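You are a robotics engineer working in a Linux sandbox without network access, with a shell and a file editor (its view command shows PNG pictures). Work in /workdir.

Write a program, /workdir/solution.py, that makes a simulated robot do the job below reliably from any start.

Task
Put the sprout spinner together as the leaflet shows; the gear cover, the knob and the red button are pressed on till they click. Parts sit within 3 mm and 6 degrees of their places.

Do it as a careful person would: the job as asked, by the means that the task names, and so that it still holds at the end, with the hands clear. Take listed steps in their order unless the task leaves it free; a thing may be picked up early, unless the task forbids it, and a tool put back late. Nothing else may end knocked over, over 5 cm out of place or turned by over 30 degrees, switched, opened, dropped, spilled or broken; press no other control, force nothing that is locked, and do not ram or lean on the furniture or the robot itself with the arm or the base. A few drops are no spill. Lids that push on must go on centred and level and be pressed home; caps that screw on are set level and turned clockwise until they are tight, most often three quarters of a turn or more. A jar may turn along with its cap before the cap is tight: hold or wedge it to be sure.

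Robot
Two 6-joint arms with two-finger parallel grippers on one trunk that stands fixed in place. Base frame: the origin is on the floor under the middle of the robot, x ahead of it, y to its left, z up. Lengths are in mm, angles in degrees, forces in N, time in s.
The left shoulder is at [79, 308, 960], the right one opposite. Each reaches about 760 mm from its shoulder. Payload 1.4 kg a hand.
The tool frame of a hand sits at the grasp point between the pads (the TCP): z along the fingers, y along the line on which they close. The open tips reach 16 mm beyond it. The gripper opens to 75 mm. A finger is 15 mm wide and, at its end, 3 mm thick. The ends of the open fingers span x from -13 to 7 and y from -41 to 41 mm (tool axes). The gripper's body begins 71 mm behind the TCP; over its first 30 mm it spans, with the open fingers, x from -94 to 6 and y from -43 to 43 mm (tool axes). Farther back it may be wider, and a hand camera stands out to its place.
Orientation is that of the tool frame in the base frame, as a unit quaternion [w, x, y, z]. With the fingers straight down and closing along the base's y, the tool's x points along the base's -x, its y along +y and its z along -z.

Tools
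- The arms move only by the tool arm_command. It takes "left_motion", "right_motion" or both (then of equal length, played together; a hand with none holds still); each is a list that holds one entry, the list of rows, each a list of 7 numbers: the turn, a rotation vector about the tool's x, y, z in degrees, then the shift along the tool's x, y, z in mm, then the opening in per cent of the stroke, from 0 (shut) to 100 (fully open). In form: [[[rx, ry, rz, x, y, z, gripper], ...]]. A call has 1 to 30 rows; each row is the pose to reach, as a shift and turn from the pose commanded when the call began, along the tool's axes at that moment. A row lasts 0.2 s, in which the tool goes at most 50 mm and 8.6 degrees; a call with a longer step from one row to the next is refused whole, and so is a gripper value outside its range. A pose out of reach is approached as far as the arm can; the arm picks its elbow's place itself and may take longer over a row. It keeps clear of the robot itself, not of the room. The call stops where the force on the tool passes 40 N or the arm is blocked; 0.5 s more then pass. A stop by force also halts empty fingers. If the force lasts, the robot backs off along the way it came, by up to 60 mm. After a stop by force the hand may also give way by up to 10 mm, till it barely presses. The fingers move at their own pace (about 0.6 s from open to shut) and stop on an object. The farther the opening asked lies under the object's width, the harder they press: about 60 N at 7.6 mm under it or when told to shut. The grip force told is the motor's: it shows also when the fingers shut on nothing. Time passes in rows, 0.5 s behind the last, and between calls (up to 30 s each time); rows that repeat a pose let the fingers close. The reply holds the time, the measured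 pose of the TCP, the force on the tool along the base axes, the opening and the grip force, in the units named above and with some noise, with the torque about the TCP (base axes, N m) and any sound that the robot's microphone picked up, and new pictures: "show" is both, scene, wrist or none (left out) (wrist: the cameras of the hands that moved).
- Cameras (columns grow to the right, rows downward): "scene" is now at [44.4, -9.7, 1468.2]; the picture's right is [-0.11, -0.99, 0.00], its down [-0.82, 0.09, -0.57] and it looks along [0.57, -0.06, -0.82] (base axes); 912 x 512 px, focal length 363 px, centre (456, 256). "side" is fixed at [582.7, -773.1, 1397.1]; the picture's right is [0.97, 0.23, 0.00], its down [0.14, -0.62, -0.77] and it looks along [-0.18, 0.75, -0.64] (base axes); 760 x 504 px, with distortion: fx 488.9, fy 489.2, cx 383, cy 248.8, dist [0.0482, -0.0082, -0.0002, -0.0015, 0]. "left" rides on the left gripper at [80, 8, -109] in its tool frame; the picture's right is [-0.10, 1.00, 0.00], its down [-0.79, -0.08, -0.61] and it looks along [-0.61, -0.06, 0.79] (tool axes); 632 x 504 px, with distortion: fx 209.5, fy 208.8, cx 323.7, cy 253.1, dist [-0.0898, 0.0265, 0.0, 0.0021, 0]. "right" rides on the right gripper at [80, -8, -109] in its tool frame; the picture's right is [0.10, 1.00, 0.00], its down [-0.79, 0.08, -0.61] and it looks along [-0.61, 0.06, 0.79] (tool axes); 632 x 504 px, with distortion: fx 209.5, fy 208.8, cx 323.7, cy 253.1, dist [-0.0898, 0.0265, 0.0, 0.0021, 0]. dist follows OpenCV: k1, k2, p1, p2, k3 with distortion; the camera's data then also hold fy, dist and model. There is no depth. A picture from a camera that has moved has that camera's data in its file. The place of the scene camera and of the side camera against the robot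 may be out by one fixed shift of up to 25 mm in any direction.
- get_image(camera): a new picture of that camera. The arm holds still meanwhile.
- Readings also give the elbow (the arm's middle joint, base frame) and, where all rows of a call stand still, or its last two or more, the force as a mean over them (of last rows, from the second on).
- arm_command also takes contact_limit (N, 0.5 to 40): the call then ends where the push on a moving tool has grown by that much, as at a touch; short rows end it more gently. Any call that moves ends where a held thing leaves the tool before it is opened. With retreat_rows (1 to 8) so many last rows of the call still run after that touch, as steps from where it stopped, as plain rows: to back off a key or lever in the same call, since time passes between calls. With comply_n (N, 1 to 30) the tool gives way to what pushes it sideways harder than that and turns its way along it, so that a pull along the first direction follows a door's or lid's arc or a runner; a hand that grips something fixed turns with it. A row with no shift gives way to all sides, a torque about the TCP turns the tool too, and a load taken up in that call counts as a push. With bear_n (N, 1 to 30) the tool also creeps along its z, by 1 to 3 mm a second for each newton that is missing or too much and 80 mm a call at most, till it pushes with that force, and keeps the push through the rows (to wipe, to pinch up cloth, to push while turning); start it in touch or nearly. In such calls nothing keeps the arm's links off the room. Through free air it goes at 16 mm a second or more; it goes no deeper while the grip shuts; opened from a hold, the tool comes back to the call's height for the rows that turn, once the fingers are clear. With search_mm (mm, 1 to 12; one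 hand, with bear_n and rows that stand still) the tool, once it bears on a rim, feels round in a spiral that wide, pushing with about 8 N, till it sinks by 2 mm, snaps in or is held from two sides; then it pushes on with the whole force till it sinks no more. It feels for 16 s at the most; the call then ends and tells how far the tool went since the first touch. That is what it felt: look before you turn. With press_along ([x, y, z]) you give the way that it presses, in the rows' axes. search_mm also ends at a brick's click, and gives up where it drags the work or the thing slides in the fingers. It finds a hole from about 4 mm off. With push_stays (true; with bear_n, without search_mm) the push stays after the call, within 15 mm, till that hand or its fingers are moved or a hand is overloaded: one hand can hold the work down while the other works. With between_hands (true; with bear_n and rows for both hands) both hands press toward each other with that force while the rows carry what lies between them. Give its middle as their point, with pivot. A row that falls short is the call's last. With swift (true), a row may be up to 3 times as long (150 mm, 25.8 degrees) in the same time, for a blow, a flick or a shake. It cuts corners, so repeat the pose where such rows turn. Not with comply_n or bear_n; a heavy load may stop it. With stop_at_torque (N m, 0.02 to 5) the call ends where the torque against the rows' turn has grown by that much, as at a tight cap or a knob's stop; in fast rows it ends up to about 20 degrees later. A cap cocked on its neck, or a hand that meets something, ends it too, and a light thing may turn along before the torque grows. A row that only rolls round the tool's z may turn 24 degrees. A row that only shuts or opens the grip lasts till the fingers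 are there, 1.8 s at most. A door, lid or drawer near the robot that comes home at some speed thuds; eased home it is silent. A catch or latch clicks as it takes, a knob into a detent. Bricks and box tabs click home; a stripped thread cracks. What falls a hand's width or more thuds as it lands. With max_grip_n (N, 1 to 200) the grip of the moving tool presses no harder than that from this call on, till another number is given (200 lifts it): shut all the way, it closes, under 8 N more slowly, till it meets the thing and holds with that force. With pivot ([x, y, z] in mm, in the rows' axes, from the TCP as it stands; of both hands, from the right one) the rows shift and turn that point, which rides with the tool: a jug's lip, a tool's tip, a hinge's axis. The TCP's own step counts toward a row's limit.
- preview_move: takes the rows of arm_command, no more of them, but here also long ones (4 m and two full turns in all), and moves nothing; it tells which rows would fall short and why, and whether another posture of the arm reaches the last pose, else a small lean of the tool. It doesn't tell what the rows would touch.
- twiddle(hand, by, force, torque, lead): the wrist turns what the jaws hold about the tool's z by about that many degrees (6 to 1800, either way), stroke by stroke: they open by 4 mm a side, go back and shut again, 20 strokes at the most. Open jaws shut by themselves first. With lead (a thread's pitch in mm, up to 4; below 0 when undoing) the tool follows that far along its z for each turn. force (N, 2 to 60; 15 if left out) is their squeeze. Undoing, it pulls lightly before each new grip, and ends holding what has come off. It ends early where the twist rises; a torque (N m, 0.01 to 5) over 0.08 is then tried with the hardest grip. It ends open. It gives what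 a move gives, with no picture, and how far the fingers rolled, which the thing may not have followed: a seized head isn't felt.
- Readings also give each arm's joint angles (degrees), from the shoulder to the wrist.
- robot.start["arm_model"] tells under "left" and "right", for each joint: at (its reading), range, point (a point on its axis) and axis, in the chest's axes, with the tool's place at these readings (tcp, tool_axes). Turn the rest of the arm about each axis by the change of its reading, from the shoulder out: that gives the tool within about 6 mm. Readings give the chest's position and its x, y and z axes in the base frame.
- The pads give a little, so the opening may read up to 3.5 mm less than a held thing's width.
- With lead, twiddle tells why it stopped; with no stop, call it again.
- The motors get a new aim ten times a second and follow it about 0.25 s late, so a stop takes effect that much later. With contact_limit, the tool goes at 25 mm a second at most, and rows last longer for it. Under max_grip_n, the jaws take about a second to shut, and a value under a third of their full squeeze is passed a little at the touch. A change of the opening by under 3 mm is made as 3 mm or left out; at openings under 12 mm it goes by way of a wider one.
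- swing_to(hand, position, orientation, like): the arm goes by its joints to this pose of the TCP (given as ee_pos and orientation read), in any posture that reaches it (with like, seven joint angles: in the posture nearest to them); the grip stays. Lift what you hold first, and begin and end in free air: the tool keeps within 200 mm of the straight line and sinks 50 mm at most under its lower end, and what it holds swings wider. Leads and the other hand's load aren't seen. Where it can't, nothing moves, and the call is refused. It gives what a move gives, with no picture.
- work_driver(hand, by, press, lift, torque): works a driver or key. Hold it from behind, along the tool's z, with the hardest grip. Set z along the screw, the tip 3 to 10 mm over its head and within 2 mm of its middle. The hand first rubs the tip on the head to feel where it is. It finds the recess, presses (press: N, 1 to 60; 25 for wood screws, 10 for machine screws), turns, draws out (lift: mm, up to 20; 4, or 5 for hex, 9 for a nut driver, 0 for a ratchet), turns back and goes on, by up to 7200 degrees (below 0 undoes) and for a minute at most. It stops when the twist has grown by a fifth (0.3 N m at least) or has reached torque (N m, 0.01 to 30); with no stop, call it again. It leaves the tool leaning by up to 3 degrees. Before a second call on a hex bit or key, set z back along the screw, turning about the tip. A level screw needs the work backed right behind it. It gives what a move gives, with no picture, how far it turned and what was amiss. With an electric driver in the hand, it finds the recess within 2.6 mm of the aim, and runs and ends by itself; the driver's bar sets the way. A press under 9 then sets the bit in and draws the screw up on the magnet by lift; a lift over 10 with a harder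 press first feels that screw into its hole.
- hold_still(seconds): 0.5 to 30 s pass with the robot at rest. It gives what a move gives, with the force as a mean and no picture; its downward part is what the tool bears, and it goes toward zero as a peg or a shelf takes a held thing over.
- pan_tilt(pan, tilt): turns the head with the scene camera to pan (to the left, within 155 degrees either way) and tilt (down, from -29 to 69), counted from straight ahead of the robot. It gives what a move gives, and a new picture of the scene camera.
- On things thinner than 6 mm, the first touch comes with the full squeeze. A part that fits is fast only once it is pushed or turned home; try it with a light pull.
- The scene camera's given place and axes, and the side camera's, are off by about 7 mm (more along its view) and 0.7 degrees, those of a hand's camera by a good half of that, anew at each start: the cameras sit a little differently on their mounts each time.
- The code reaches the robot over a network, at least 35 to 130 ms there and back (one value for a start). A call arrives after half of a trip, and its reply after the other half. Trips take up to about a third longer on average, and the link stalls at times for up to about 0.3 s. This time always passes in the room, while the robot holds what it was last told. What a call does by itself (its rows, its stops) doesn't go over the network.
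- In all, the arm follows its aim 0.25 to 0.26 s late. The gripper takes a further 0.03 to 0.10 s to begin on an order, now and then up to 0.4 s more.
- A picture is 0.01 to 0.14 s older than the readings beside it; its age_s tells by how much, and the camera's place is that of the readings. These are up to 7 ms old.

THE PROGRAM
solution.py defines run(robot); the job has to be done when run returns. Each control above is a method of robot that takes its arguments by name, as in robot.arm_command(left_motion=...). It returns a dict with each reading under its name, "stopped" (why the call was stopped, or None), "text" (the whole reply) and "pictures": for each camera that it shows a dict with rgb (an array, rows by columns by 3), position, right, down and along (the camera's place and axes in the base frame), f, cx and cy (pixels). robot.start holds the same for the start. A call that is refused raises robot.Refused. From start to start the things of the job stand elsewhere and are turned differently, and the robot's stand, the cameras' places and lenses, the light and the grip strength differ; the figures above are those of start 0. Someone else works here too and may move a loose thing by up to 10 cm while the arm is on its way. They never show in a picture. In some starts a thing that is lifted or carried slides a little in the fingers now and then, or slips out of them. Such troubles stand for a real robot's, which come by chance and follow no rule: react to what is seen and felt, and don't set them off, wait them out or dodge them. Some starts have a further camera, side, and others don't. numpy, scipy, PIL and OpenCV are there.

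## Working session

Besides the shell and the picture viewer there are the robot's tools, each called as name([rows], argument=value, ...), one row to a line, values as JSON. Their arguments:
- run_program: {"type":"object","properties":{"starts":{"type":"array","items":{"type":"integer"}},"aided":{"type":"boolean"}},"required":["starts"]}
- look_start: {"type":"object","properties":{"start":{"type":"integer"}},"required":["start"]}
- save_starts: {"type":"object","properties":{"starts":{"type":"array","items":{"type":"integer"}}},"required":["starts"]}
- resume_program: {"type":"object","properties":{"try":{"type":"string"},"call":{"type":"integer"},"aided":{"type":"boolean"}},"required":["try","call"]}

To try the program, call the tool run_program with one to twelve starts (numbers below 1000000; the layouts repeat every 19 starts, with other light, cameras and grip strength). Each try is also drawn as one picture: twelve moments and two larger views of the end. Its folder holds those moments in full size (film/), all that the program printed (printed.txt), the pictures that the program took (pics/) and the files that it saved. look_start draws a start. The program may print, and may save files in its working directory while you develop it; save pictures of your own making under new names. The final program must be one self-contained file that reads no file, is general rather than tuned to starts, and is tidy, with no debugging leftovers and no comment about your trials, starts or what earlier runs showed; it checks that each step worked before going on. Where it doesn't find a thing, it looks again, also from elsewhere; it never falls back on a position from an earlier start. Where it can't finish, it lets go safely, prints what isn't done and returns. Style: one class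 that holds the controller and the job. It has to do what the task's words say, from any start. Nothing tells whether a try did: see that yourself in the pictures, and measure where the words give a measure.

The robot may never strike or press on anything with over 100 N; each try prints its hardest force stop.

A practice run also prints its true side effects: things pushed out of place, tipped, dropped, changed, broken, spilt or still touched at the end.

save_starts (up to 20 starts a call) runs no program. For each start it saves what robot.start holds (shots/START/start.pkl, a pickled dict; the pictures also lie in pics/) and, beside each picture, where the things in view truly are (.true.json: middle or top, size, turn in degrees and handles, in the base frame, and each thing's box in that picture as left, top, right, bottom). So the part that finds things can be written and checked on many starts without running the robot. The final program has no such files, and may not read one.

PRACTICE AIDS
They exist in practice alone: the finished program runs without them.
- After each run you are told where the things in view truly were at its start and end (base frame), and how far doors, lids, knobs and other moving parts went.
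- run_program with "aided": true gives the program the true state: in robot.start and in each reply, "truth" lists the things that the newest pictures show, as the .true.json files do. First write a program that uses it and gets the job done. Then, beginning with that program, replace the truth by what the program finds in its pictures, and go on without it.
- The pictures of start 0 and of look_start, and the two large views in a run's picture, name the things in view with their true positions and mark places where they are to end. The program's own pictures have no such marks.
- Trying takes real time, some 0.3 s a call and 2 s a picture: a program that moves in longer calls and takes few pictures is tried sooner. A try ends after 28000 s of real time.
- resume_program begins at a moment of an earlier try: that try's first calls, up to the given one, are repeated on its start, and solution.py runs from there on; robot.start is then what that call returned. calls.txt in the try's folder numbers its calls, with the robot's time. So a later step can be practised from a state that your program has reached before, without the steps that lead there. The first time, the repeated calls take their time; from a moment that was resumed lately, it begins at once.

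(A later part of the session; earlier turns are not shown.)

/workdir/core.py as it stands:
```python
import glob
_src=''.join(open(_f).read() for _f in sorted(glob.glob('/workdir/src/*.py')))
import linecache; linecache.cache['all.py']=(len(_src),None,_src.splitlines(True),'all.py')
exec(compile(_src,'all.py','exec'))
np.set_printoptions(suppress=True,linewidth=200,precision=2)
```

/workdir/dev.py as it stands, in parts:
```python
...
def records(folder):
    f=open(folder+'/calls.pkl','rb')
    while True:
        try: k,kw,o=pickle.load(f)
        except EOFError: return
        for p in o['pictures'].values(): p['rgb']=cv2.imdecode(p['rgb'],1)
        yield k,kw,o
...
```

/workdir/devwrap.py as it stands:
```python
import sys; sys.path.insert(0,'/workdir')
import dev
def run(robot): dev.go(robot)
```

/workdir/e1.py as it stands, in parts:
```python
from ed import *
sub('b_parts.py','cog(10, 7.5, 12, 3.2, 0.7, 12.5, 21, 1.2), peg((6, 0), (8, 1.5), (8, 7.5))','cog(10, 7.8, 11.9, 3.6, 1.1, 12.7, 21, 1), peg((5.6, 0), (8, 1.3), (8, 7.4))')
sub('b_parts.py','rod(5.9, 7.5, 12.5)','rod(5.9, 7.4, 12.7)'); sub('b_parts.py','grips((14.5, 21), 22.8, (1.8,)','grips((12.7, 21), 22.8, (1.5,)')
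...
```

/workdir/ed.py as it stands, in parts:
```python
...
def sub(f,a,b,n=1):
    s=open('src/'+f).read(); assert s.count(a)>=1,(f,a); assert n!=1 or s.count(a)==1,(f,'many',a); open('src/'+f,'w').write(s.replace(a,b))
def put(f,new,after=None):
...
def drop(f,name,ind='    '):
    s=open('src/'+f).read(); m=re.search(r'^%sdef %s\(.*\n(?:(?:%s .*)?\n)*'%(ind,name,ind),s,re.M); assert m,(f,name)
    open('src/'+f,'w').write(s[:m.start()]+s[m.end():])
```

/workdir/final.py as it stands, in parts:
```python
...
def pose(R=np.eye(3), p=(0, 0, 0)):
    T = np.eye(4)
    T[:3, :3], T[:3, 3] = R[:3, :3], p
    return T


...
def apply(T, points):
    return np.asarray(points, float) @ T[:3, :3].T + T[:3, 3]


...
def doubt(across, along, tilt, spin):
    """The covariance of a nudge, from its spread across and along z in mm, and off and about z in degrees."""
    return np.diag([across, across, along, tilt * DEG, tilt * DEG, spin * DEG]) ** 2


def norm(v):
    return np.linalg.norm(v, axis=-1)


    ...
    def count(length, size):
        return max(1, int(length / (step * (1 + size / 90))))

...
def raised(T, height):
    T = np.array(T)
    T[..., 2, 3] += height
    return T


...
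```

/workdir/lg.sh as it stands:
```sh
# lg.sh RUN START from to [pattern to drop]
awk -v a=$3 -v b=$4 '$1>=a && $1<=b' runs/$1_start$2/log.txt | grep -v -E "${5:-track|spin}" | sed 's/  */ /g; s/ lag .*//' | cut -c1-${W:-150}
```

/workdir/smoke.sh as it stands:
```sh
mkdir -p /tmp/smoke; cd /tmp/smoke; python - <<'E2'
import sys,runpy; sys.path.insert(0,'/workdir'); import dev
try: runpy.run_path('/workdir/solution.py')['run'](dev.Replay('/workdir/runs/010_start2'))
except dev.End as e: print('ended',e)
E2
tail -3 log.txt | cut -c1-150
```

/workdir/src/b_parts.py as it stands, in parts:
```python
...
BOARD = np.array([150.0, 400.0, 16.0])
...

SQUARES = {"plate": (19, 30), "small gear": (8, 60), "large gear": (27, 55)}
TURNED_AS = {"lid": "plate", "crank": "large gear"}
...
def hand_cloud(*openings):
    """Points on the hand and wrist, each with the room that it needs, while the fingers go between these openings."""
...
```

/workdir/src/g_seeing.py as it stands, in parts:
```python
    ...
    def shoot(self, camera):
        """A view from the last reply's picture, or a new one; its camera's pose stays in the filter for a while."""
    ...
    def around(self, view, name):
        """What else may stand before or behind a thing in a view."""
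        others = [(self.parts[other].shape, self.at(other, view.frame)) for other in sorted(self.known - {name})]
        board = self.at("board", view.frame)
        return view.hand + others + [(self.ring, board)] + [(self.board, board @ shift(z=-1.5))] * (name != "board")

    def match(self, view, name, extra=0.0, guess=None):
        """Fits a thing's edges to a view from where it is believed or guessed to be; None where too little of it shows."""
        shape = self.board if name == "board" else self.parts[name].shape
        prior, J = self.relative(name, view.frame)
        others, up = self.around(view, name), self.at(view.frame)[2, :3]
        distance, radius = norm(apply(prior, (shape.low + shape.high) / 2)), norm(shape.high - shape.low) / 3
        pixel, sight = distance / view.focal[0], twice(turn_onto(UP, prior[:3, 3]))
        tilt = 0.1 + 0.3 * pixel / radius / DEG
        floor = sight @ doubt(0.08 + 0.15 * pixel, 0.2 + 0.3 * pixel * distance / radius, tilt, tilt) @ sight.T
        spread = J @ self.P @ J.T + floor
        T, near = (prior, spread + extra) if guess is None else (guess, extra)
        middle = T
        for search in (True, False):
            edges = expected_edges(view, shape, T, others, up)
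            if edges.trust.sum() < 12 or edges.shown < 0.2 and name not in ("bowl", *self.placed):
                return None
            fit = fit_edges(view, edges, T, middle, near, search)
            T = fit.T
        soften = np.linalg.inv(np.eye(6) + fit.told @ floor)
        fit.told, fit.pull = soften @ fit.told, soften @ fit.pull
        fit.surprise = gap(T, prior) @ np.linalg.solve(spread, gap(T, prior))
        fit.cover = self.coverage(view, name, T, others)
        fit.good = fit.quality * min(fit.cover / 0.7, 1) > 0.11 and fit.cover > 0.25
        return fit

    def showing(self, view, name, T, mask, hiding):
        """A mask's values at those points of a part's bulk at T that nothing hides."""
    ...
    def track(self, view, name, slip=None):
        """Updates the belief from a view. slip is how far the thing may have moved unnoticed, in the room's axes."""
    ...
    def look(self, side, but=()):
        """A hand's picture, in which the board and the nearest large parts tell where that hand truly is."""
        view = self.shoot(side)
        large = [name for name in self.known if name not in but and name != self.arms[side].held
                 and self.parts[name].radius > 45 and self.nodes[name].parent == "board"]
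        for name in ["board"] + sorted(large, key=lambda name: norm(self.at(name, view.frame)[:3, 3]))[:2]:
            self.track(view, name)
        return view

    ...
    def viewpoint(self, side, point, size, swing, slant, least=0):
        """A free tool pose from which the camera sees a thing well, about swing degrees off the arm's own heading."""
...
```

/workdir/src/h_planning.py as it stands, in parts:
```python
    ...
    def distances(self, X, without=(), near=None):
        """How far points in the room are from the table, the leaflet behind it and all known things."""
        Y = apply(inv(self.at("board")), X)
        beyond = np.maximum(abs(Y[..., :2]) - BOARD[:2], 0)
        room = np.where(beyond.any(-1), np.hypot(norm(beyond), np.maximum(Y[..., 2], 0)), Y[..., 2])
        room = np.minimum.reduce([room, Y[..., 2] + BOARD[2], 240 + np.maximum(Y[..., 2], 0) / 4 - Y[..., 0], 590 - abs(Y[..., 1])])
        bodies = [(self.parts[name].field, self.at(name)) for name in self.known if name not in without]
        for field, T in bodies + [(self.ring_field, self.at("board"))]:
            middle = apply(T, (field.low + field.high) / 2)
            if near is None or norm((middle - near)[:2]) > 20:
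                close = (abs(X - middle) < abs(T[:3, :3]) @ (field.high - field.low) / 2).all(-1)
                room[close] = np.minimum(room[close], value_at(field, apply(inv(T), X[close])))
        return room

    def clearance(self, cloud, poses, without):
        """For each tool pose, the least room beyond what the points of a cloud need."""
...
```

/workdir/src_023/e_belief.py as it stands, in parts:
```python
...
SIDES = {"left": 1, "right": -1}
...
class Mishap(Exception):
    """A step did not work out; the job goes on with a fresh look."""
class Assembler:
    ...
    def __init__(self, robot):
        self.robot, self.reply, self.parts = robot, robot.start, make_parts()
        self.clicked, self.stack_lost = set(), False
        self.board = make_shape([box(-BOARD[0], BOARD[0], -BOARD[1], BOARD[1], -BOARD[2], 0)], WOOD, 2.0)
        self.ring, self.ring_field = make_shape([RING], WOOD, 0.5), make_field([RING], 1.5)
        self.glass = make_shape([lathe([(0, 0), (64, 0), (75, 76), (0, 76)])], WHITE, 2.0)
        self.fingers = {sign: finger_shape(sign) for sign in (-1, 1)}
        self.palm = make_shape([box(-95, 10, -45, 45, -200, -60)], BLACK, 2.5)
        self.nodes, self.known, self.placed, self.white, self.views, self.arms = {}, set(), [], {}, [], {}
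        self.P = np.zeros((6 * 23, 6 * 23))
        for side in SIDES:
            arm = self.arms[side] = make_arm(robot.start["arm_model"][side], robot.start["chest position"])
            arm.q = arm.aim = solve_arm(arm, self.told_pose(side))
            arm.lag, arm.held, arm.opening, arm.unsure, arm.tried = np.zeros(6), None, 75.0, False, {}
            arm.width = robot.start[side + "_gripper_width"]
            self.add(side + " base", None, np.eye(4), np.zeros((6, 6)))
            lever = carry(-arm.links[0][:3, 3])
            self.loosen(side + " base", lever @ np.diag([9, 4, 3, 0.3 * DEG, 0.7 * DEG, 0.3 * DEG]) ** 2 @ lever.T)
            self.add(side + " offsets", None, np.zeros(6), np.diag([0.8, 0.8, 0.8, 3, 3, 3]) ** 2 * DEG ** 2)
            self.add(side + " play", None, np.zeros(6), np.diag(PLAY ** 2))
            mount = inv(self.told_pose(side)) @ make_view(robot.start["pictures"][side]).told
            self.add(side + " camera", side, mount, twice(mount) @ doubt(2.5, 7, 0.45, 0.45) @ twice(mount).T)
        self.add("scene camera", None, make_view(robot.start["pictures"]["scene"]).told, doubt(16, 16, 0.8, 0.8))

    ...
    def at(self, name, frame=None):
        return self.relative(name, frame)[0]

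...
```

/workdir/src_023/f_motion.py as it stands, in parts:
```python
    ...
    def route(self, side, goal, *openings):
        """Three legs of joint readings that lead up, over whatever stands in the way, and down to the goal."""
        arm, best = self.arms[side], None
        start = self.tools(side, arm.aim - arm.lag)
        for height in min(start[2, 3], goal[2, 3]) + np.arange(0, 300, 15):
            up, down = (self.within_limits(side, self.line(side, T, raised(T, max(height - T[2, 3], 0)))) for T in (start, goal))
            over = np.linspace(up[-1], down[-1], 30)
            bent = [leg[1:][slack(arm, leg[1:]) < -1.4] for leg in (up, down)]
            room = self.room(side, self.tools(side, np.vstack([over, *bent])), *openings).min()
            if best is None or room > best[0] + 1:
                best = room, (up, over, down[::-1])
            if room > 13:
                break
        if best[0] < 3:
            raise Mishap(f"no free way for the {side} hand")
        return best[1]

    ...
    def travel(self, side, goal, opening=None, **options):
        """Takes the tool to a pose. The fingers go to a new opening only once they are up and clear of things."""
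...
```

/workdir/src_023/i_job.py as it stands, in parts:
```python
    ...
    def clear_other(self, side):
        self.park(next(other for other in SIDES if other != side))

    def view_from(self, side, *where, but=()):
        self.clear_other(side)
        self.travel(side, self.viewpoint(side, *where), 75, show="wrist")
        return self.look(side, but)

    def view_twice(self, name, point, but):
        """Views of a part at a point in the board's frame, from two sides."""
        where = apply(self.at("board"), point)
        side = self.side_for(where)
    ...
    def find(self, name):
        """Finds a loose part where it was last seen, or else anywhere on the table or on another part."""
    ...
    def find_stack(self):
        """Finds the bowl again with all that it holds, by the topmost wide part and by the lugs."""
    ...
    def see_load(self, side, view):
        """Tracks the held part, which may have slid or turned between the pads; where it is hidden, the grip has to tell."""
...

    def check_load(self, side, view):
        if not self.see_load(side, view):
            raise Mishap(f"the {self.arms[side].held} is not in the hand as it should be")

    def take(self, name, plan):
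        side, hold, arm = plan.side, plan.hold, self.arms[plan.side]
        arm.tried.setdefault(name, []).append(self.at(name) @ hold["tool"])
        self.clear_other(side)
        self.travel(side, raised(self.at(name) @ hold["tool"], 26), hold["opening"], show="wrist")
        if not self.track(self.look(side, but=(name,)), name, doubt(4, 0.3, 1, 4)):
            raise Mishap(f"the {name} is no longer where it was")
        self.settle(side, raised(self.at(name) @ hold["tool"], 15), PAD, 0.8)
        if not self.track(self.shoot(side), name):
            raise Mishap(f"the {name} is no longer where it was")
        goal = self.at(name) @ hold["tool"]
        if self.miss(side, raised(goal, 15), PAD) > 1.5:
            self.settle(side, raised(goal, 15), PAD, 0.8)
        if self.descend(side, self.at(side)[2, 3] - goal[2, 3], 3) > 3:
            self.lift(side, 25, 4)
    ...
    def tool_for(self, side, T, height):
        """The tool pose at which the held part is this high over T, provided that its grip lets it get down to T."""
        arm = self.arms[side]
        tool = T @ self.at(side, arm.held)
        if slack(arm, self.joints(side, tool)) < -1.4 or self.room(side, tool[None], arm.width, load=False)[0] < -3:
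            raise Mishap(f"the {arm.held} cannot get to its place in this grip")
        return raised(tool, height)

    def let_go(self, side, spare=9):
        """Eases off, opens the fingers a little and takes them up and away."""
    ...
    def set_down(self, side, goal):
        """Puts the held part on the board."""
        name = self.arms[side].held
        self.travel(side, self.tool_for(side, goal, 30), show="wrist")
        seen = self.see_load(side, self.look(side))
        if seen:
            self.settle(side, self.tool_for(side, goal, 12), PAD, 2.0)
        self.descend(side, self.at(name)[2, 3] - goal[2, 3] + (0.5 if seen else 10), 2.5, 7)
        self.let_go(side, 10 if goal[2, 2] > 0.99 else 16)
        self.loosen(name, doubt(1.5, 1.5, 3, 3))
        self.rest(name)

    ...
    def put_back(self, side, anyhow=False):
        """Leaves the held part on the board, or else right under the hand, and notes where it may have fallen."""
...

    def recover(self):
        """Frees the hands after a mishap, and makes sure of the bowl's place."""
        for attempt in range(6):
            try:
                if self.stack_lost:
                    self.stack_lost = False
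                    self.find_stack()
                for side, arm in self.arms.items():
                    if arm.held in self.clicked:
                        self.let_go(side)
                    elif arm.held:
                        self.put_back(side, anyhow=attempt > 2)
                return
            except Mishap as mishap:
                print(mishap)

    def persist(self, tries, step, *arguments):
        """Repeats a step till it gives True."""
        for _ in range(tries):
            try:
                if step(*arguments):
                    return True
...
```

```bash
cd /workdir && cat > e2.py <<'EOF'
from ed import *
sub('b_parts.py','SQUARES = {','LARGE = {"bowl", "basket", "plate", "lid", "gear cover"}\nSQUARES = {')
sub('e_belief.py','self.clicked, self.stack_lost = set(), False','self.clicked, self.moved, self.stack_lost = set(), [], False')
drop('g_seeing.py','bare')
put('g_seeing.py','''
    def watch(self, view, but=()):
        """Bare wood in the place of a large part tells that it has been moved, which is a mishap."""
        tint, share, reach = ("warm", 0.15, np.inf) if view.side == "scene" else ("wood", 0.25, 400)
        for name in sorted(self.known & LARGE - set(but)):
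            T, parent = self.at(name, view.frame), self.nodes[name].parent
            if parent in SIDES or norm(T[:3, 3]) > reach or self.moved.count(name) > 1:
                continue
            bare = self.showing(view, name, T, view.tints[tint], self.around(view, name))
            if bare.sum() > share * max(len(bare), 100):
                self.moved.append(name)
                if parent != "board" or name == "bowl" and self.placed:
                    self.stack_lost = True
                else:
                    self.known.discard(name)
                raise Mishap(f"the {name} has been moved")
''',after='coverage')
sub('g_seeing.py','''        large = [name for name in self.known if name not in but and name != self.arms[side].held
                 and self.parts[name].radius > 45 and self.nodes[name].parent == "board"]
''','''        large = [name for name in self.known & LARGE - set(but) if self.nodes[name].parent == "board"]
''')
sub('h_planning.py','''        room = np.minimum.reduce([room, Y[..., 2] + BOARD[2], 240 + np.maximum(Y[..., 2], 0) / 4 - Y[..., 0], 590 - abs(Y[..., 1])])
''','''        room = np.minimum.reduce([room, Y[..., 2] + BOARD[2], 240 + np.maximum(Y[..., 2], 0) / 4 - Y[..., 0]])
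        if "table ends" not in without:
            room = np.minimum(room, 590 - abs(Y[..., 1]))
''')
sub('h_planning.py','are from the table, the leaflet behind it and all known things.','are from the table and its ends, the leaflet behind it and all known things.')
put('h_planning.py','''
    def room(self, side, poses, *openings, load=True, without=()):
        """The clearance of the hand and what it holds at each tool pose. A large part that is astray may stand anywhere."""
        cloud, held = hand_cloud(*openings), self.arms[side].held
        if held and load:
            points = apply(self.at(held, side), self.parts[held].cloud)
            cloud = np.vstack([cloud, np.c_[points, np.zeros(len(points))]])
        room = self.clearance(cloud, poses, (held, *without))
        for name in LARGE - self.known if load else ():
            lowest = poses[:, 2, 3] + (poses[:, 2, :3] @ cloud[:, :3].T).min(1)
            room = np.minimum(room, lowest - self.at("board")[2, 3] - self.parts[name].shape.high[2])
        return room
''')
sub('f_motion.py','np.vstack([over, *bent])), *openings).min()','np.vstack([over, *bent])), *openings, without=["table ends"]).min()')
put('i_job.py','''
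    def view_from(self, side, *where, but=()):
        self.clear_other(side)
        self.travel(side, self.viewpoint(side, *where), 75, show="wrist")
        view = self.look(side, but)
        self.watch(view, but)
        return view
''')
put('i_job.py','''
    def approach(self, side, goal, opening=None, but=()):
        """Travels to a pose among the parts and gives the view from there, checking that nothing large has been moved."""
        self.watch(self.shoot("scene"), but)
        self.travel(side, goal, opening, show="both")
        self.watch(self.shoot("scene"), but)
        view = self.look(side, but)
        self.watch(view, but)
        return view
''',after='check_load')
sub('i_job.py','''        self.travel(side, raised(self.at(name) @ hold["tool"], 26), hold["opening"], show="wrist")
        if not self.track(self.look(side, but=(name,)), name, doubt(4, 0.3, 1, 4)):
''','''        view = self.approach(side, raised(self.at(name) @ hold["tool"], 26), hold["opening"], but=(name,))
        if not self.track(view, name, doubt(4, 0.3, 1, 4)):
''')
sub('i_job.py','''        self.travel(side, self.tool_for(side, goal, 30), show="wrist")
        seen = self.see_load(side, self.look(side))
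''','''        seen = self.see_load(side, self.approach(side, self.tool_for(side, goal, 30)))
''')
put('i_job.py','''
    def recover(self):
        """After a mishap, finds whatever large has been moved, and frees the hands."""
        for attempt in range(7):
            try:
                if self.stack_lost:
                    self.stack_lost = False
                    self.find_stack()
                if attempt < 3:
                    for name in sorted(set(self.moved) - self.known):
                        self.find(name)
                    self.watch(self.shoot("scene"))
                for side, arm in self.arms.items():
                    if arm.held in self.clicked:
                        self.let_go(side)
                    elif arm.held:
                        self.put_back(side, anyhow=attempt > 3)
                return
            except Mishap as mishap:
                print(mishap)
''')
EOF
python e2.py && python build.py && python unused.py; cat tbare.py t53.py | head -70; cat tsim.py
```

```text
2089 lines; longest 132
unused: ['__init__']
[]
[]
"bare-wood share of large parts in all recorded views against truth"
from viz import *
import glob
folders=sorted(sum([glob.glob(f'runs/{r}_start*') for r in sys.argv[2:]],[]))[int(sys.argv[1])::2]; rows=[]
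for folder in folders:
    f=open(folder+'/calls.pkl','rb'); R=[]
    while True:
        try: R.append(pickle.load(f))
        except EOFError: break
    A=Assembler(Record(start=next(records(folder))[2])); truth={}; upto=0
    for sn in snaps(folder):
        if sn['tag']!='view' or sn['n']<14 and sn['camera']!='scene' or sn['n']>230 or sn['n']%2 and sn['camera']!='scene': continue
        for k in range(upto,sn['n']+1):
            for t in R[k][2].get('truth') or []: truth[t['name']]=t
        upto=sn['n']
        for k,v in copy.deepcopy(sn['state']).items(): setattr(A,k,v)
        p=dict(R[sn['n']][2]['pictures'][sn['camera']]); p['rgb']=cv2.imdecode(p['rgb'],1); A.reply={'pictures':{sn['camera']:p}}; A.views=[]
        keep=dict(A.nodes),A.P.copy(); v=A.shoot(sn['camera']); A.nodes,A.P=keep; v.frame=sn['frame']
        if v.hand: A.track(v,'board')
        else:
            nx=[x for x in snaps(folder) if x['tag']=='view' and x['n']>=14][0] if sn['n']<14 else sn
            for k,val in copy.deepcopy(nx['state']).items():
                if k!='views': setattr(A,k,val)
            A.attach(v.frame,None,like='scene camera')
        for name in A.known:
            if A.parts[name].radius>30 and NAMES[name] in truth and A.nodes[name].parent not in SIDES:
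                X=apply(A.at(name),A.parts[name].cloud); c=(X.min(0)+X.max(0))/2
                b=A.bare(v,name); node=A.nodes[name]; was=node.value; sh=[]
                if node.parent=='board' and name not in A.placed and not(name=='bowl' and A.placed) and name!='crank':
                  for t in np.random.rand(2 if v.hand else 8)*6.28:
                    node.value=shift(55*np.cos(t),55*np.sin(t))@was
                    if (abs(node.value[:2,3])<BOARD[:2]-45).all(): sh.append(A.bare(v,name))
                node.value=was
                rows.append((folder[5:],sn['n'],sn['camera'],name,b,norm((c-truth[NAMES[name]]['centre'])[:2]),norm(A.at(name,v.frame)[:3,3]),sh))
pickle.dump(rows,open(f'bare{sys.argv[1]}.pkl','wb'))
import pickle,numpy as np
R=sum([pickle.load(open(f'/workdir/bare{i}.pkl','rb')) for i in (0,1)],[])
for n in ('bowl','basket','plate','lid','gear cover'):
  for lab,f in (('scene',lambda r:r[2]=='scene'),('<400',lambda r:r[2]!='scene' and r[6]<400)):
    Q=[r for r in R if r[3]==n and r[5]<22 and f(r)]; a=np.array([r[4] for r in Q]); b=np.array(sum([r[7] for r in Q],[]))
    if len(a) and len(b): print('%-10s %-5s n%4d'%(n,lab,len(a)),np.round(np.percentile(a,[90,99,100]),2),'| shifted n%4d'%len(b),np.round(np.percentile(b,[10,25,50]),2),'hit %.2f'%(b>.2).mean())
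"planner-only simulation from true poses"
from viz import *
from lib0 import load,truth,BC
class Sim(Assembler):
    def __init__(s,n):
        super().__init__(Record(start=load(n))); t=truth(n); s.out=[]
        s.add('board',None,shift(*BC[n],755.7),0)
        for name,p in s.parts.items():
            if NAMES[name] not in t: s.out.append('MISSING '+name); continue
            g=t[NAMES[name]]; best=None
            for az in (range(0,360,5) if g['tilt'] else [0]):
                R=rot(rz(az)[:,0]*g['tilt']*DEG)@rz(g['yaw']+(180 if name=='lid' and 0 else 0))
                if g['tilt']: R=rz(g['yaw']-heading(R[:,0]))@R
                T=pose(R,g['centre']-R@p.centre); X=apply(T,p.cloud); Y=X-(*BC[n],755.7)
                pen=np.maximum(np.minimum(-Y[:,2],(BOARD[:2]-abs(Y[:,:2])).min(1)),0).max()+abs(min(X[:,2].min()-740,X[:,2].min()-755.7,key=abs))
                if best is None or pen<best[0]: best=pen,T
            s.add(name,'board',inv(s.at('board'))@best[1],0); s.known.add(name)
            if not g['tilt']: s.nodes[name].value[2,3]=0 if s.nodes[name].value[2,3]>-8 else -16
    def find(s,name):
        w=apply(s.at(name),s.parts[name].centre); side=s.side_for(w)
        for sw in (30,-30): s.viewpoint(side,w,s.parts[name].radius,sw*SIDES[side],42,135)
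    def read_square(s,n): pass
    def take(s,name,plan): s.cur=name; s.out.append('%s:%s%.0f'%(name[:7],plan.side[0],plan.cost))
    def set_down(s,side,goal): s.add(s.cur,'board',inv(s.at('board'))@goal,0); s.out[-1]+='>t%.0f'%angle(goal[:3,2],UP)
    def insert(s,side,goal): s.add(s.cur,'board',inv(s.at('board'))@goal,0); s.note_seated(s.cur)
    def check_seated(s,*a): return True
    def persist(s,n,step,*a):
        for _ in range(n):
            try:
                if step(*a): return True
            except Mishap as m: s.out.append('!! '+str(m)); return False
if __name__=='__main__':
    for n in map(int,sys.argv[1:]):
        t=time.time(); A=Sim(n); A.persist(10,A.bring_bowl,[]); A.out.append('@%.0f y%.0f'%(A.arm_distances(A.at('bowl')[:3,3]).max(),heading(A.at('bowl')[:,0]))); A.assemble(); print(n,' '.join(A.out),'%.0fs'%(time.time()-t),flush=True)
```

```bash
cd /workdir && (python tsim.py 0 1 2 3 4 5 6 7 8 > a.out 2>&1 & python tsim.py 9 10 11 12 13 14 15 16 17 18 > b.out 2>&1; wait); cat a.out b.out | cut -c1-200; cp devwrap.py solution.py; bash smoke.sh
```

```text
0 bowl:r1>t0 @518 y-30 basket:l12>t0 basket:l4 plate:l0 lid:r3>t0 lid:r1 small g:r0 large g:r1 gear co:l2>t0 gear co:l2 crank:r2 knob:r0 button:l1 16s
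1 small g:r1>t0 bowl:r0>t0 @510 y-45 basket:l3 plate:l0 lid:r1 small g:r0 large g:r0 gear co:r4 crank:r0 knob:r0 button:l1 13s
2 gear co:l2>t0 bowl:l0>t0 @482 y-75 basket:l1 plate:l0 lid:r3 small g:l0 large g:r0 gear co:l0 crank:r0 knob:r0 button:l0 13s
3 gear co:l1>t0 small g:l1>t0 bowl:l0>t0 @489 y-165 basket:l3 plate:l0 lid:r1 small g:l0 large g:r1 gear co:l1 crank:r1 knob:r0 button:l0 13s
4 small g:l1>t0 gear co:l4>t0 bowl:r0>t0 @518 y-30 basket:l7 plate:l0 lid:r0 small g:l0 large g:r1 gear co:l3>t0 gear co:l1 crank:r1 knob:r0 button:l1 14s
5 gear co:l2>t0 bowl:r0>t0 @487 y-90 basket:l4 plate:l0 lid:r9 small g:r0 large g:r0 gear co:l0 crank:r1 knob:r1 button:l0 13s
6 gear co:l2>t0 bowl:r0>t0 @495 y-75 basket:l4 plate:l0 lid:r3 small g:l4 large g:r0 gear co:l1 crank:r0 knob:r0 button:l3 10s
7 gear co:l1>t0 bowl:l0>t0 @489 y-165 basket:l3 plate:l0 lid:r1 small g:r0 large g:r1 gear co:l0 crank:r2 knob:r0 button:l1 12s
8 gear co:l0>t0 small g:r1>t0 bowl:l2>t0 @519 y-45 basket:l5 plate:l0 lid:r2 small g:r0 large g:r1 gear co:l1>t0 gear co:l1 crank:r1>t0 crank:r1 knob:r1 button:l3 17s
9 gear co:l2>t0 bowl:r0>t0 @489 y-75 basket:l4 plate:l0 lid:r3 small g:r0 large g:r0 gear co:l0 crank:r1 knob:r0 button:l1 12s
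10 bowl:l1>t0 @529 y-75 basket:l5 plate:l0 lid:r3 small g:r1 large g:r1 gear co:l2>t0 gear co:l1 crank:r1 knob:r1 button:l3 11s
11 gear co:l1>t0 small g:r1>t0 bowl:l2>t0 @519 y-45 basket:l4 plate:l0 lid:r1 small g:r0 large g:r1 gear co:l1 crank:r1>t0 crank:r1 knob:r1 button:l3 16s
12 gear co:l1>t0 bowl:r0>t0 @489 y15 basket:l4 plate:l0 lid:r1 small g:r0 large g:r0 gear co:l1 crank:r1 knob:r0 button:l1 10s
13 gear co:l1>t0 bowl:l2>t0 @519 y-45 basket:l5 plate:l0 lid:r1 small g:r0 large g:r1 gear co:l1 crank:r1>t0 crank:r1 knob:r1 button:l4 14s
14 bowl:l0>t0 @490 y-90 basket:l0 plate:l0 lid:r5 small g:r0 large g:r0 gear co:l0 crank:r1 knob:r1 button:l0 10s
15 gear co:l1>t0 bowl:l0>t0 @481 y-105 basket:l0 plate:l0 lid:r7 small g:r0 large g:r0 gear co:l0 crank:r0 knob:r0 button:l0 12s
16 gear co:l1>t0 bowl:l0>t0 @482 y-75 basket:l1 plate:l0 lid:r3 small g:r0 large g:r0 gear co:r1 crank:r0 knob:r0 button:l0 14s
17 gear co:l0>t0 small g:r1>t0 bowl:l2>t0 @519 y-45 basket:l5 plate:l0 lid:r1 small g:r0 large g:r1 gear co:l1>t0 gear co:l1 crank:r59>t45 crank:r9>t0 crank:r1 knob:r1 button:l3 21s
18 bowl:l0>t0 @473 y-165 basket:l0 plate:l0 lid:r1 small g:l0 large g:r0 gear co:l0 crank:r0 knob:r6 button:l0 11s
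ended 15 swing_to
 12    spin bowl [-90 -86 -82  86] [0.15 0.14 0.13 0.12] (530.9 -28.2 757.4 y-90.0 t0.3)
 12 IDENT bowl 0.65 (531.5 -27.9 756.6 y-89.5 t0.1) 2.1s
 12 IDENT crank 0.9 (381.8 -348.3 756.2 y170.4 t0.0) 2.5s
```

run_program(starts=[84,88,96,98], aided=true)

```text
start 84: the program ran to its end; ended at 1139 s after 442 calls; force stops 0; side effects: none; picture: runs/024_start84/film.png
truly, at the start (base frame, mm): spinner bowl middle [624.0, 20.0, 799.0], turned -90.0 degrees; spinner basket middle [644.0, 210.0, 783.0], turned -90.0 degrees; drive plate middle [517.0, 399.0, 765.0], turned -132.0 degrees; spinner lid middle [627.0, -236.0, 763.0], turned 179.0 degrees; small gear middle [478.0, -51.0, 766.0], turned -109.0 degrees; large gear middle [446.0, -389.0, 767.0], turned 111.0 degrees; spinner crank middle [489.0, -271.0, 767.0], turned -90.0 degrees; gear cover middle [483.0, 120.0, 763.0], turned 110.0 degrees; crank knob middle [564.0, -342.0, 769.0], turned -113.0 degrees; brake button middle [678.0, 335.0, 763.0], turned -136.0 degrees; door lever middle [289.0, 672.0, 1021.0], turned to -0.0 degrees (shut 0.0, open 40.0); door middle [0.0, 672.0, 999.0], turned to 0.0 degrees (shut 0.0, open 100.0); spinner board middle [574.0, 20.0, 755.0], turned -90.0 degrees
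truly, at the end (base frame, mm): spinner bowl middle [484.0, -1.0, 799.0], turned -45.0 degrees; spinner basket middle [484.0, -2.0, 790.0], turned -170.0 degrees; drive plate middle [484.0, -3.0, 820.0], turned 136.0 degrees; spinner lid middle [484.0, -2.0, 839.0], turned -45.0 degrees; small gear middle [484.0, -2.0, 833.0], turned -41.0 degrees; spinner crank middle [491.0, -9.0, 866.0], turned 137.0 degrees; gear cover middle [500.0, -17.0, 844.0], turned -44.0 degrees; crank knob middle [473.0, 7.0, 876.0], turned 2.0 degrees; brake button middle [451.0, 32.0, 844.0], turned -166.0 degrees; door lever middle [289.0, 672.0, 1021.0], turned to -0.0 degrees (shut 0.0, open 40.0); checked napkin middle [620.0, -492.0, 761.0], its own corners [[627.0, -447.0, 741.0], [517.0, -470.0, 742.0], [645.0, -500.0, 780.0], [709.0, -546.0, 741.0]], 27% lying open
truly, parts that move: door lever turns from 0 (shut) to 40 (open) degrees: -0 at the start, -0 to -0 on the way, -0 at the end; door turns from 0 (shut) to 100 (open) degrees: 0 at the start, 0 to 0 on the way, 0 at the end
placed 9 calls 442

start 88: the program ran to its end; ended at 1025 s after 401 calls; force stops 0; side effects: none; picture: runs/024_start88/film.png
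truly, at the start (base frame, mm): spinner bowl middle [549.0, -76.0, 799.0], turned 19.0 degrees; spinner basket middle [594.0, 110.0, 783.0], turned -90.0 degrees; drive plate middle [474.0, 341.0, 761.0], turned 146.0 degrees; spinner lid middle [579.0, -315.0, 763.0], turned -90.0 degrees; small gear middle [391.0, -205.0, 766.0], turned 78.0 degrees; large gear middle [439.0, -280.0, 771.0], turned -90.0 degrees; spinner crank middle [528.0, -470.0, 767.0], turned 65.0 degrees; gear cover middle [406.0, 91.0, 763.0], turned -17.0 degrees; crank knob middle [447.0, -513.0, 753.0], turned 2.0 degrees; brake button middle [612.0, 205.0, 763.0], turned -121.0 degrees; door lever middle [239.0, 572.0, 1021.0], turned to -0.0 degrees (shut 0.0, open 40.0); door middle [-50.0, 572.0, 999.0], turned to 0.0 degrees (shut 0.0, open 100.0); checked napkin middle [570.0, -592.0, 761.0], its own corners [[577.0, -547.0, 741.0], [467.0, -570.0, 742.0], [595.0, -600.0, 780.0], [659.0, -646.0, 741.0]], 27% lying open
truly, at the end (base frame, mm): spinner bowl middle [445.0, -48.0, 799.0], turned -15.0 degrees; spinner basket middle [445.0, -49.0, 790.0], turned -149.0 degrees; drive plate middle [445.0, -48.0, 820.0], turned 76.0 degrees; spinner lid middle [444.0, -48.0, 839.0], turned -15.0 degrees; small gear middle [445.0, -48.0, 833.0], turned 165.0 degrees; large gear middle [476.0, -57.0, 851.0], turned -16.0 degrees; spinner crank middle [455.0, -51.0, 866.0], turned 164.0 degrees; gear cover middle [466.0, -54.0, 844.0], turned -15.0 degrees; crank knob middle [431.0, -44.0, 876.0], turned -28.0 degrees; brake button middle [399.0, -36.0, 844.0], turned -75.0 degrees; door lever middle [239.0, 572.0, 1021.0], turned to -0.0 degrees (shut 0.0, open 40.0)
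truly, parts that move: door lever turns from 0 (shut) to 40 (open) degrees: -0 at the start, -0 to -0 on the way, -0 at the end; door turns from 0 (shut) to 100 (open) degrees: 0 at the start, 0 to 0 on the way, 0 at the end
9 the left hand has met something
placed 9 calls 401

start 96: the program ran to its end; ended at 1295 s after 493 calls; force stops 0; side effects: none; picture: runs/024_start96/film.png
truly, at the start (base frame, mm): spinner bowl middle [574.0, -30.0, 799.0], turned -90.0 degrees; spinner basket middle [583.0, 173.0, 783.0], turned 1.0 degrees; drive plate middle [429.0, 355.0, 765.0], turned -107.0 degrees; spinner lid middle [579.0, -265.0, 763.0], turned -90.0 degrees; small gear middle [442.0, -35.0, 766.0], turned -40.0 degrees; large gear middle [400.0, -333.0, 771.0], turned -61.0 degrees; spinner crank middle [534.0, -413.0, 767.0], turned -67.0 degrees; gear cover middle [426.0, 113.0, 763.0], turned 47.0 degrees; crank knob middle [474.0, -407.0, 769.0], turned 152.0 degrees; brake button middle [532.0, 266.0, 763.0], turned 12.0 degrees; door lever middle [239.0, 622.0, 1021.0], turned to -0.0 degrees (shut 0.0, open 40.0); spinner board middle [524.0, -30.0, 755.0], turned -90.0 degrees; door middle [-50.0, 622.0, 999.0], turned to 0.0 degrees (shut 0.0, open 100.0)
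truly, at the end (base frame, mm): spinner bowl middle [444.0, -34.0, 799.0], turned -63.0 degrees; spinner basket middle [444.0, -34.0, 790.0], turned -30.0 degrees; drive plate middle [444.0, -34.0, 820.0], turned 166.0 degrees; spinner lid middle [443.0, -34.0, 839.0], turned -63.0 degrees; small gear middle [444.0, -34.0, 833.0], turned -104.0 degrees; large gear middle [458.0, -63.0, 851.0], turned -63.0 degrees; spinner crank middle [448.0, -43.0, 866.0], turned 117.0 degrees; gear cover middle [453.0, -54.0, 844.0], turned -63.0 degrees; crank knob middle [437.0, -21.0, 876.0], turned -102.0 degrees; brake button middle [422.0, 8.0, 844.0], turned -179.0 degrees; door lever middle [239.0, 622.0, 1021.0], turned to -0.0 degrees (shut 0.0, open 40.0); checked napkin middle [570.0, -542.0, 761.0], its own corners [[577.0, -497.0, 741.0], [467.0, -520.0, 742.0], [595.0, -550.0, 780.0], [659.0, -596.0, 741.0]], 27% lying open
truly, parts that move: door lever turns from 0 (shut) to 40 (open) degrees: -0 at the start, -0 to -0 on the way, -0 at the end; door turns from 0 (shut) to 100 (open) degrees: 0 at the start, 0 to 0 on the way, 0 at the end
133 the bowl has been moved
placed 9 calls 493

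start 98: the program ran to its end; ended at 1133 s after 446 calls; force stops 0; side effects: none; picture: runs/024_start98/film.png
truly, at the start (base frame, mm): spinner bowl middle [574.0, 20.0, 799.0], turned -90.0 degrees; spinner basket middle [594.0, 210.0, 783.0], turned -90.0 degrees; drive plate middle [531.0, 382.0, 765.0], turned -70.0 degrees; spinner lid middle [579.0, -215.0, 763.0], turned -90.0 degrees; small gear middle [441.0, 79.0, 766.0], turned -60.0 degrees; large gear middle [421.0, -431.0, 755.0], turned -74.0 degrees; spinner crank middle [417.0, -294.0, 767.0], turned 87.0 degrees; gear cover middle [421.0, -34.0, 763.0], turned -15.0 degrees; crank knob middle [434.0, -194.0, 769.0], turned 169.0 degrees; brake button middle [401.0, 389.0, 763.0], turned 8.0 degrees; spinner board middle [524.0, 20.0, 755.0], turned -90.0 degrees
truly, at the end (base frame, mm): spinner bowl middle [445.0, -15.0, 799.0], turned -105.0 degrees; spinner basket middle [445.0, -16.0, 790.0], turned 179.0 degrees; drive plate middle [446.0, -16.0, 820.0], turned 65.0 degrees; spinner lid middle [445.0, -15.0, 839.0], turned -105.0 degrees; small gear middle [446.0, -16.0, 833.0], turned 70.0 degrees; large gear middle [438.0, -46.0, 851.0], turned 77.0 degrees; spinner crank middle [443.0, -25.0, 866.0], turned 77.0 degrees; gear cover middle [440.0, -36.0, 844.0], turned -104.0 degrees; crank knob middle [449.0, -1.0, 876.0], turned -146.0 degrees; brake button middle [457.0, 30.0, 844.0], turned 154.0 degrees; door lever middle [239.0, 672.0, 1021.0], turned to -0.0 degrees (shut 0.0, open 40.0); checked napkin middle [574.0, -498.0, 758.0], its own corners [[563.0, -440.0, 741.0], [471.0, -480.0, 742.0], [590.0, -497.0, 773.0], [659.0, -546.0,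 741.0]], 26% lying open
truly, parts that move: door lever turns from 0 (shut) to 40 (open) degrees: -0 at the start, -0 to -0 on the way, -0 at the end
placed 9 calls 446
```

```bash
cd /workdir; bash lg.sh 024 96 118 150 | head -60; echo; bash lg.sh 024 88 1 20 | head -50; python - <<'EOF'
from dev import *
for k,(a,kw,o) in enumerate(records('runs/024_start88')):
    if k>14: break
    if 'left_ee_pos' in o: print(k,a,o['left_ee_pos'],o['left_wrist_force'],o['right_ee_pos'],o['right_wrist_force'])
for k,(a,kw,o) in enumerate(records('runs/024_start96')):
    if k>140: break
    for t in o.get('truth') or []:
        if t['name']=='spinner bowl' and k>100: print(k,a,t['centre'],o.get('left_ee_pos'),o.get('right_ee_pos'))
EOF
```

```text
118 glide -9.6 went -8.2 over 1.4 F [-5.6 4.6 -1.5] (0.6 2.0 3.4 y-89.5 t0.2)
119 glide -5.0 went -3.3 over 3.1 F [ 1.9 -0.2 0.6] (0.7 -0.1 0.1 y-89.7 t0.2)
120 glide -5.0 went -0.3 over 7.8 F [ 2.1 -0.4 4.6] (0.8 -0.0 -0.2 y-89.7 t0.4)
121 load plate True [-1.3 0.2 -0.8 -0.4 0.1 -1.1] w 20.2 (0.8 0.0 -0.1 y-89.6 t0.4)
121 WORK plate 0 True 4 h -0.1
122 glide 5.3 went 0.2 over 2.7 F [-1.2 1.8 0. ] (0.8 -0.2 0.1 y-89.6 t0.4)
123 grip 29.2 w 29.2 f 0.1
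124 glide 33.8 went 25.6 over -5.4 F [ 0.3 -0.2 -1.2] 
125 SEATED plate True (0.4 0.3 0.2 y-89.5 t0.2) bowl (434.3 -38.6 759.6 y-64.7 t0.2)
125 TRUE {'name': 'large gear', 'centre': [400.0, -333.0, 771.0], 'size': [47.0, 48.0, 30.0], 'yaw': -61.0, 'tilt': 0, 'foot_top_z': [756.0, 786.0]}
125 TRUE {'name': 'drive plate', 'centre': [444.0, -35.0, 820.0], 'size': [126.0, 126.0, 19.0], 'yaw': 117.0, 'tilt': 0, 'foot_top_z': [811.0, 830.0]}
125 FIT lid
128 IDENT lid 0.84 (569.7 -271.5 758.9 y-90.4 t0.2) 2.4s
130 square plate [ 0 3 -3 6] [0.39 0.39 0.38 0.37] (435.2 -39.1 814.2 y-153.8 t0.2)
130 PLAN lid right cost 2.1 pitch 10/10 yaw -75/-50 w 3.0 to (434.6 -38.6 835.3 y-64.5 t0.2) 0.4s
130 TAKE lid
133 >>> the bowl has been moved
133 STACK
136 STACK found (434.9 -38.9 759.4 y-64.5 t0.1)
137 FIT lid
139 IDENT lid 0.84 (569.6 -271.8 759.0 y-90.5 t0.2) 2.0s
141 square plate [ 0 3 -3 6] [0.4 0.39 0.39 0.38] (435.7 -39.6 814.1 y-153.6 t0.2)
141 PLAN lid right cost 2.1 pitch 20/20 yaw -16/11 w 3.0 to (434.9 -38.9 835.3 y-64.4 t0.2) 0.3s
141 TAKE lid
149 settle 5 miss 1.31 dz 1.6

 1 mount left 0.99 [ 77.72 4.52 -105.35]
 2 grip 45 w 45.1 f 0.2
 2 mount left 0.98 [ 77.95 4.51 -105.6 ]
 3 mount right 0.99 [ 83.93 -11.44 -107.4 ]
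 4 grip 45 w 45.1 f 0.1
 4 mount right 0.98 [ 84.13 -11.46 -107.61]
 5 board scene True (526.8 -63.8 752.7 y0.4 t0.0) 
 5 spot lid [ 588. -303. 760.]
 5 spot bowl [549. -62. 796.]
 5 spot basket [603. 129. 780.]
 5 spot plate [468. 354. 762.]
 5 spot gear cover [406. 105. 761.]
 5 spot large gear [ 442. -264. 768.]
 5 spot small gear [ 396. -191. 763.]
 5 spot knob [ 444. -488. 766.]
 5 spot crank [ 532. -462. 764.]
 5 spot button [615. 223. 760.]
 6 board left True (518.1 -71.7 754.5 y0.6 t0.0) [-0.02 0.31 0.22 2.83 -2.32 2.6 ]
 7 board left True (516.7 -71.1 754.4 y0.4 t0.0) [ 0.19 0.34 0.25 3.08 -2.32 2.79]
 8 board left True (515.6 -71.4 757.4 y0.4 t0.0) [ 0.19 0.96 0.43 3.39 -2.15 2.8 ]
 8 IDENT bowl 0.51 (542.5 -70.0 758.4 y19.7 t0.0) 2.5s
 8 IDENT basket 0.59 (583.9 119.2 754.3 y0.3 t0.6) 1.8s
 8 IDENT plate 0.39 (460.1 347.7 753.0 y-0.1 t11.8) 0.7s
 8 IDENT gear cover 0.76 (396.8 97.9 754.1 y-15.7 t0.1) 0.8s
 9 >>> the left hand has met something
 11 regain [-0.13 -0.3 0.2 -0.19 -0.33 0.01] [ 0.13 0.07 -0.16 0.1 0.21 -0.01]
 12 mount left 0.99 [ 77.79 4.46 -105.55]
 13 grip 45 w 45.1 f 0.1
 13 mount left 0.98 [ 77.88 4.44 -105.63]
 14 mount right 0.99 [ 84.05 -11.48 -107.53]
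 15 grip 45 w 45.1 f 0.1
 15 mount right 0.98 [ 84.12 -11.48 -107.6 ]
 16 board scene True (527.0 -63.7 752.9 y0.4 t0.0) 
 16 spot lid [ 589. -303. 760.]
 16 spot bowl [485. -64. 797.]
 16 spot basket [604. 127. 780.]
 16 spot plate [468. 354. 763.]
 16 spot gear cover [406. 105. 761.]
 16 spot large gear [ 442. -264. 768.]
 16 spot small gear [ 396. -191. 763.]
 16 spot knob [ 444. -488. 766.]
 16 spot crank [ 532. -462. 764.]
 16 spot button [615. 223. 760.]
 17 board left True (519.2 -69.2 751.4 y0.4 t0.0) [ 0.1 1.05 0.24 3.33 -2.27 2.64]
 18 board left True (518.4 -69.2 753.0 y0.4 t0.0) [ 0.2 1.12 0.12 3.46 -2.22 2.69]
 19 board left True (518.1 -70.0 754.3 y0.4 t0.0) [ 0.21 1.3 0.2 3.44 -2.13 2.81]
 19 IDENT basket 0.54 (586.6 120.0 752.1 y13.9 t0.5) 1.5s
 19 IDENT plate 0.38 (462.4 348.0 752.4 y-0.0 t11.8) 0.5s
 19 IDENT gear cover 0.71 (397.3 99.3 755.3 y-15.7 t2.0) 1.4s
0 start [301.4, 389.5, 988.6] [0.0, -0.4, -0.9] [200.4, -521.6, 993.7] [-0.1, 0.4, 0.1]
1 arm_command [398.8, 371.2, 1117.5] [1.2, 0.4, 0.5] [200.6, -521.5, 993.7] [0.6, -0.7, 0.4]
2 arm_command [399.4, 371.2, 1118.0] [1.0, 1.3, 1.1] [200.6, -521.5, 993.7] [-0.2, -0.2, 0.8]
3 arm_command [399.5, 370.8, 1118.0] [1.4, -0.5, 0.6] [399.7, -371.3, 1117.5] [-0.2, -0.6, -3.5]
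4 arm_command [399.5, 370.8, 1117.9] [1.5, -0.4, 0.9] [399.8, -371.3, 1118.0] [0.9, -0.2, 1.0]
5 pan_tilt [399.5, 370.8, 1117.9] [0.7, -0.2, -0.8] [399.8, -371.3, 1118.0] [1.1, -1.2, 1.1]
6 arm_command [355.3, 264.4, 953.6] [-0.6, 0.6, 0.1] [399.8, -371.1, 1117.8] [0.6, -1.0, 0.8]
7 arm_command [412.9, 184.2, 898.8] [-1.3, 0.4, -0.5] [399.8, -371.0, 1117.8] [0.5, -0.1, 0.9]
8 arm_command [419.9, 28.5, 909.9] [-1.8, 1.5, -1.0] [399.8, -370.9, 1117.7] [0.6, -0.9, 0.3]
9 arm_command [406.2, 362.1, 1135.2] [2.1, -0.3, 4.3] [399.7, -370.8, 1117.5] [0.4, -0.5, 1.6]
11 swing_to [406.1, 361.9, 1134.7] [0.1, -0.4, 0.3] [399.7, -370.8, 1117.6] [0.6, 0.0, 0.5]
12 arm_command [406.1, 362.2, 1134.7] [-0.7, -0.7, 0.7] [399.7, -370.8, 1117.6] [0.3, -0.7, -0.1]
13 arm_command [406.1, 361.9, 1134.7] [0.7, 0.0, 0.1] [399.7, -370.8, 1117.6] [0.3, -1.2, -0.4]
14 arm_command [406.1, 361.9, 1134.7] [0.2, 0.3, -0.3] [399.8, -371.2, 1117.9] [0.9, 0.1, 1.3]
101 arm_command [443.0, -34.0, 799.0] [492.6, 408.8, 808.5] [410.0, -364.3, 1133.6]
102 arm_command [443.0, -34.0, 799.0] [431.0, 355.6, 812.7] [410.0, -364.3, 1133.6]
103 arm_command [443.0, -34.0, 799.0] [430.6, 353.6, 806.3] [410.0, -364.3, 1133.6]
104 arm_command [443.0, -34.0, 799.0] [427.6, 353.3, 802.1] [410.0, -364.3, 1133.6]
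105 get_image [443.0, -34.0, 799.0] None None
106 arm_command [443.0, -34.0, 799.0] [426.9, 353.8, 787.0] [410.0, -364.3, 1133.6]
107 arm_command [443.0, -34.0, 799.0] [426.1, 353.6, 786.2] [410.0, -364.3, 1133.6]
108 arm_command [443.0, -34.0, 799.0] [423.2, 352.3, 800.4] [410.0, -364.3, 1133.6]
109 arm_command [443.0, -34.0, 799.0] [439.2, -35.6, 897.3] [410.0, -364.4, 1133.7]
110 arm_command [443.0, -34.0, 799.0] [439.4, -36.4, 872.5] [410.0, -364.3, 1133.7]
111 arm_command [443.0, -34.0, 799.0] [438.0, -36.7, 851.3] [410.0, -364.4, 1133.7]
112 arm_command [443.0, -34.0, 799.0] [440.1, -40.0, 857.8] [410.0, -364.4, 1133.7]
113 arm_command [443.0, -34.0, 799.0] [438.6, -39.0, 855.1] [410.0, -364.4, 1133.7]
114 arm_command [443.0, -34.0, 799.0] [439.8, -37.9, 855.7] [410.0, -364.4, 1133.7]
115 arm_command [443.0, -34.0, 799.0] [437.7, -38.1, 852.0] [410.0, -364.4, 1133.7]
116 arm_command [443.0, -34.0, 799.0] [439.8, -38.6, 857.3] [410.0, -364.4, 1133.7]
117 get_image [443.0, -34.0, 799.0] None None
118 arm_command [443.0, -34.0, 799.0] [441.5, -38.2, 849.1] [410.0, -364.4, 1133.7]
119 arm_command [443.0, -34.0, 799.0] [439.6, -39.3, 845.8] [410.0, -364.4, 1133.7]
120 arm_command [443.0, -34.0, 799.0] [439.6, -39.2, 845.5] [410.0, -364.4, 1133.8]
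121 get_image [443.0, -34.0, 799.0] None None
122 arm_command [443.0, -34.0, 799.0] [439.4, -39.3, 845.7] [410.0, -364.4, 1133.8]
123 arm_command [443.0, -34.0, 799.0] [440.0, -39.8, 845.9] [410.0, -364.4, 1133.8]
124 arm_command [443.0, -34.0, 799.0] [439.2, -38.7, 871.4] [410.0, -364.4, 1133.8]
125 arm_command [443.0, -34.0, 799.0] [446.4, -59.9, 862.8] [410.0, -364.4, 1133.8]
126 arm_command [443.0, -34.0, 799.0] [403.9, 374.1, 1126.9] [410.0, -364.4, 1133.8]
127 arm_command [443.0, -34.0, 799.0] [403.8, 374.2, 1126.8] [576.7, -251.1, 853.1]
128 arm_command [443.0, -34.0, 799.0] [403.8, 374.3, 1126.7] [567.2, -265.4, 849.3]
129 arm_command [443.0, -34.0, 799.0] [403.7, 374.4, 1126.5] [494.0, 30.9, 876.3]
130 arm_command [443.0, -34.0, 799.0] [403.6, 374.4, 1126.5] [518.2, -1.0, 850.3]
131 get_image [443.0, -34.0, 799.0] None None
132 arm_command [443.0, -34.0, 799.0] [403.6, 374.4, 1126.4] [517.1, -0.5, 862.1]
133 arm_command [443.0, -34.0, 799.0] [403.6, 374.5, 1126.4] [510.9, -284.8, 808.0]
134 arm_command [443.0, -34.0, 799.0] [403.6, 374.5, 1126.4] [507.1, -285.1, 874.3]
135 arm_command [443.0, -34.0, 799.0] [403.6, 374.5, 1126.4] [460.4, -17.8, 866.0]
136 arm_command [443.0, -34.0, 799.0] [403.6, 374.6, 1126.3] [438.2, -6.6, 859.9]
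137 get_image [443.0, -34.0, 799.0] None None
138 arm_command [443.0, -34.0, 799.0] [403.5, 374.6, 1126.3] [571.2, -249.1, 847.8]
139 arm_command [443.0, -34.0, 799.0] [403.5, 374.6, 1126.3] [561.9, -266.7, 839.9]
140 arm_command [443.0, -34.0, 799.0] [403.4, 374.6, 1126.2] [496.9, 31.3, 851.3]
```

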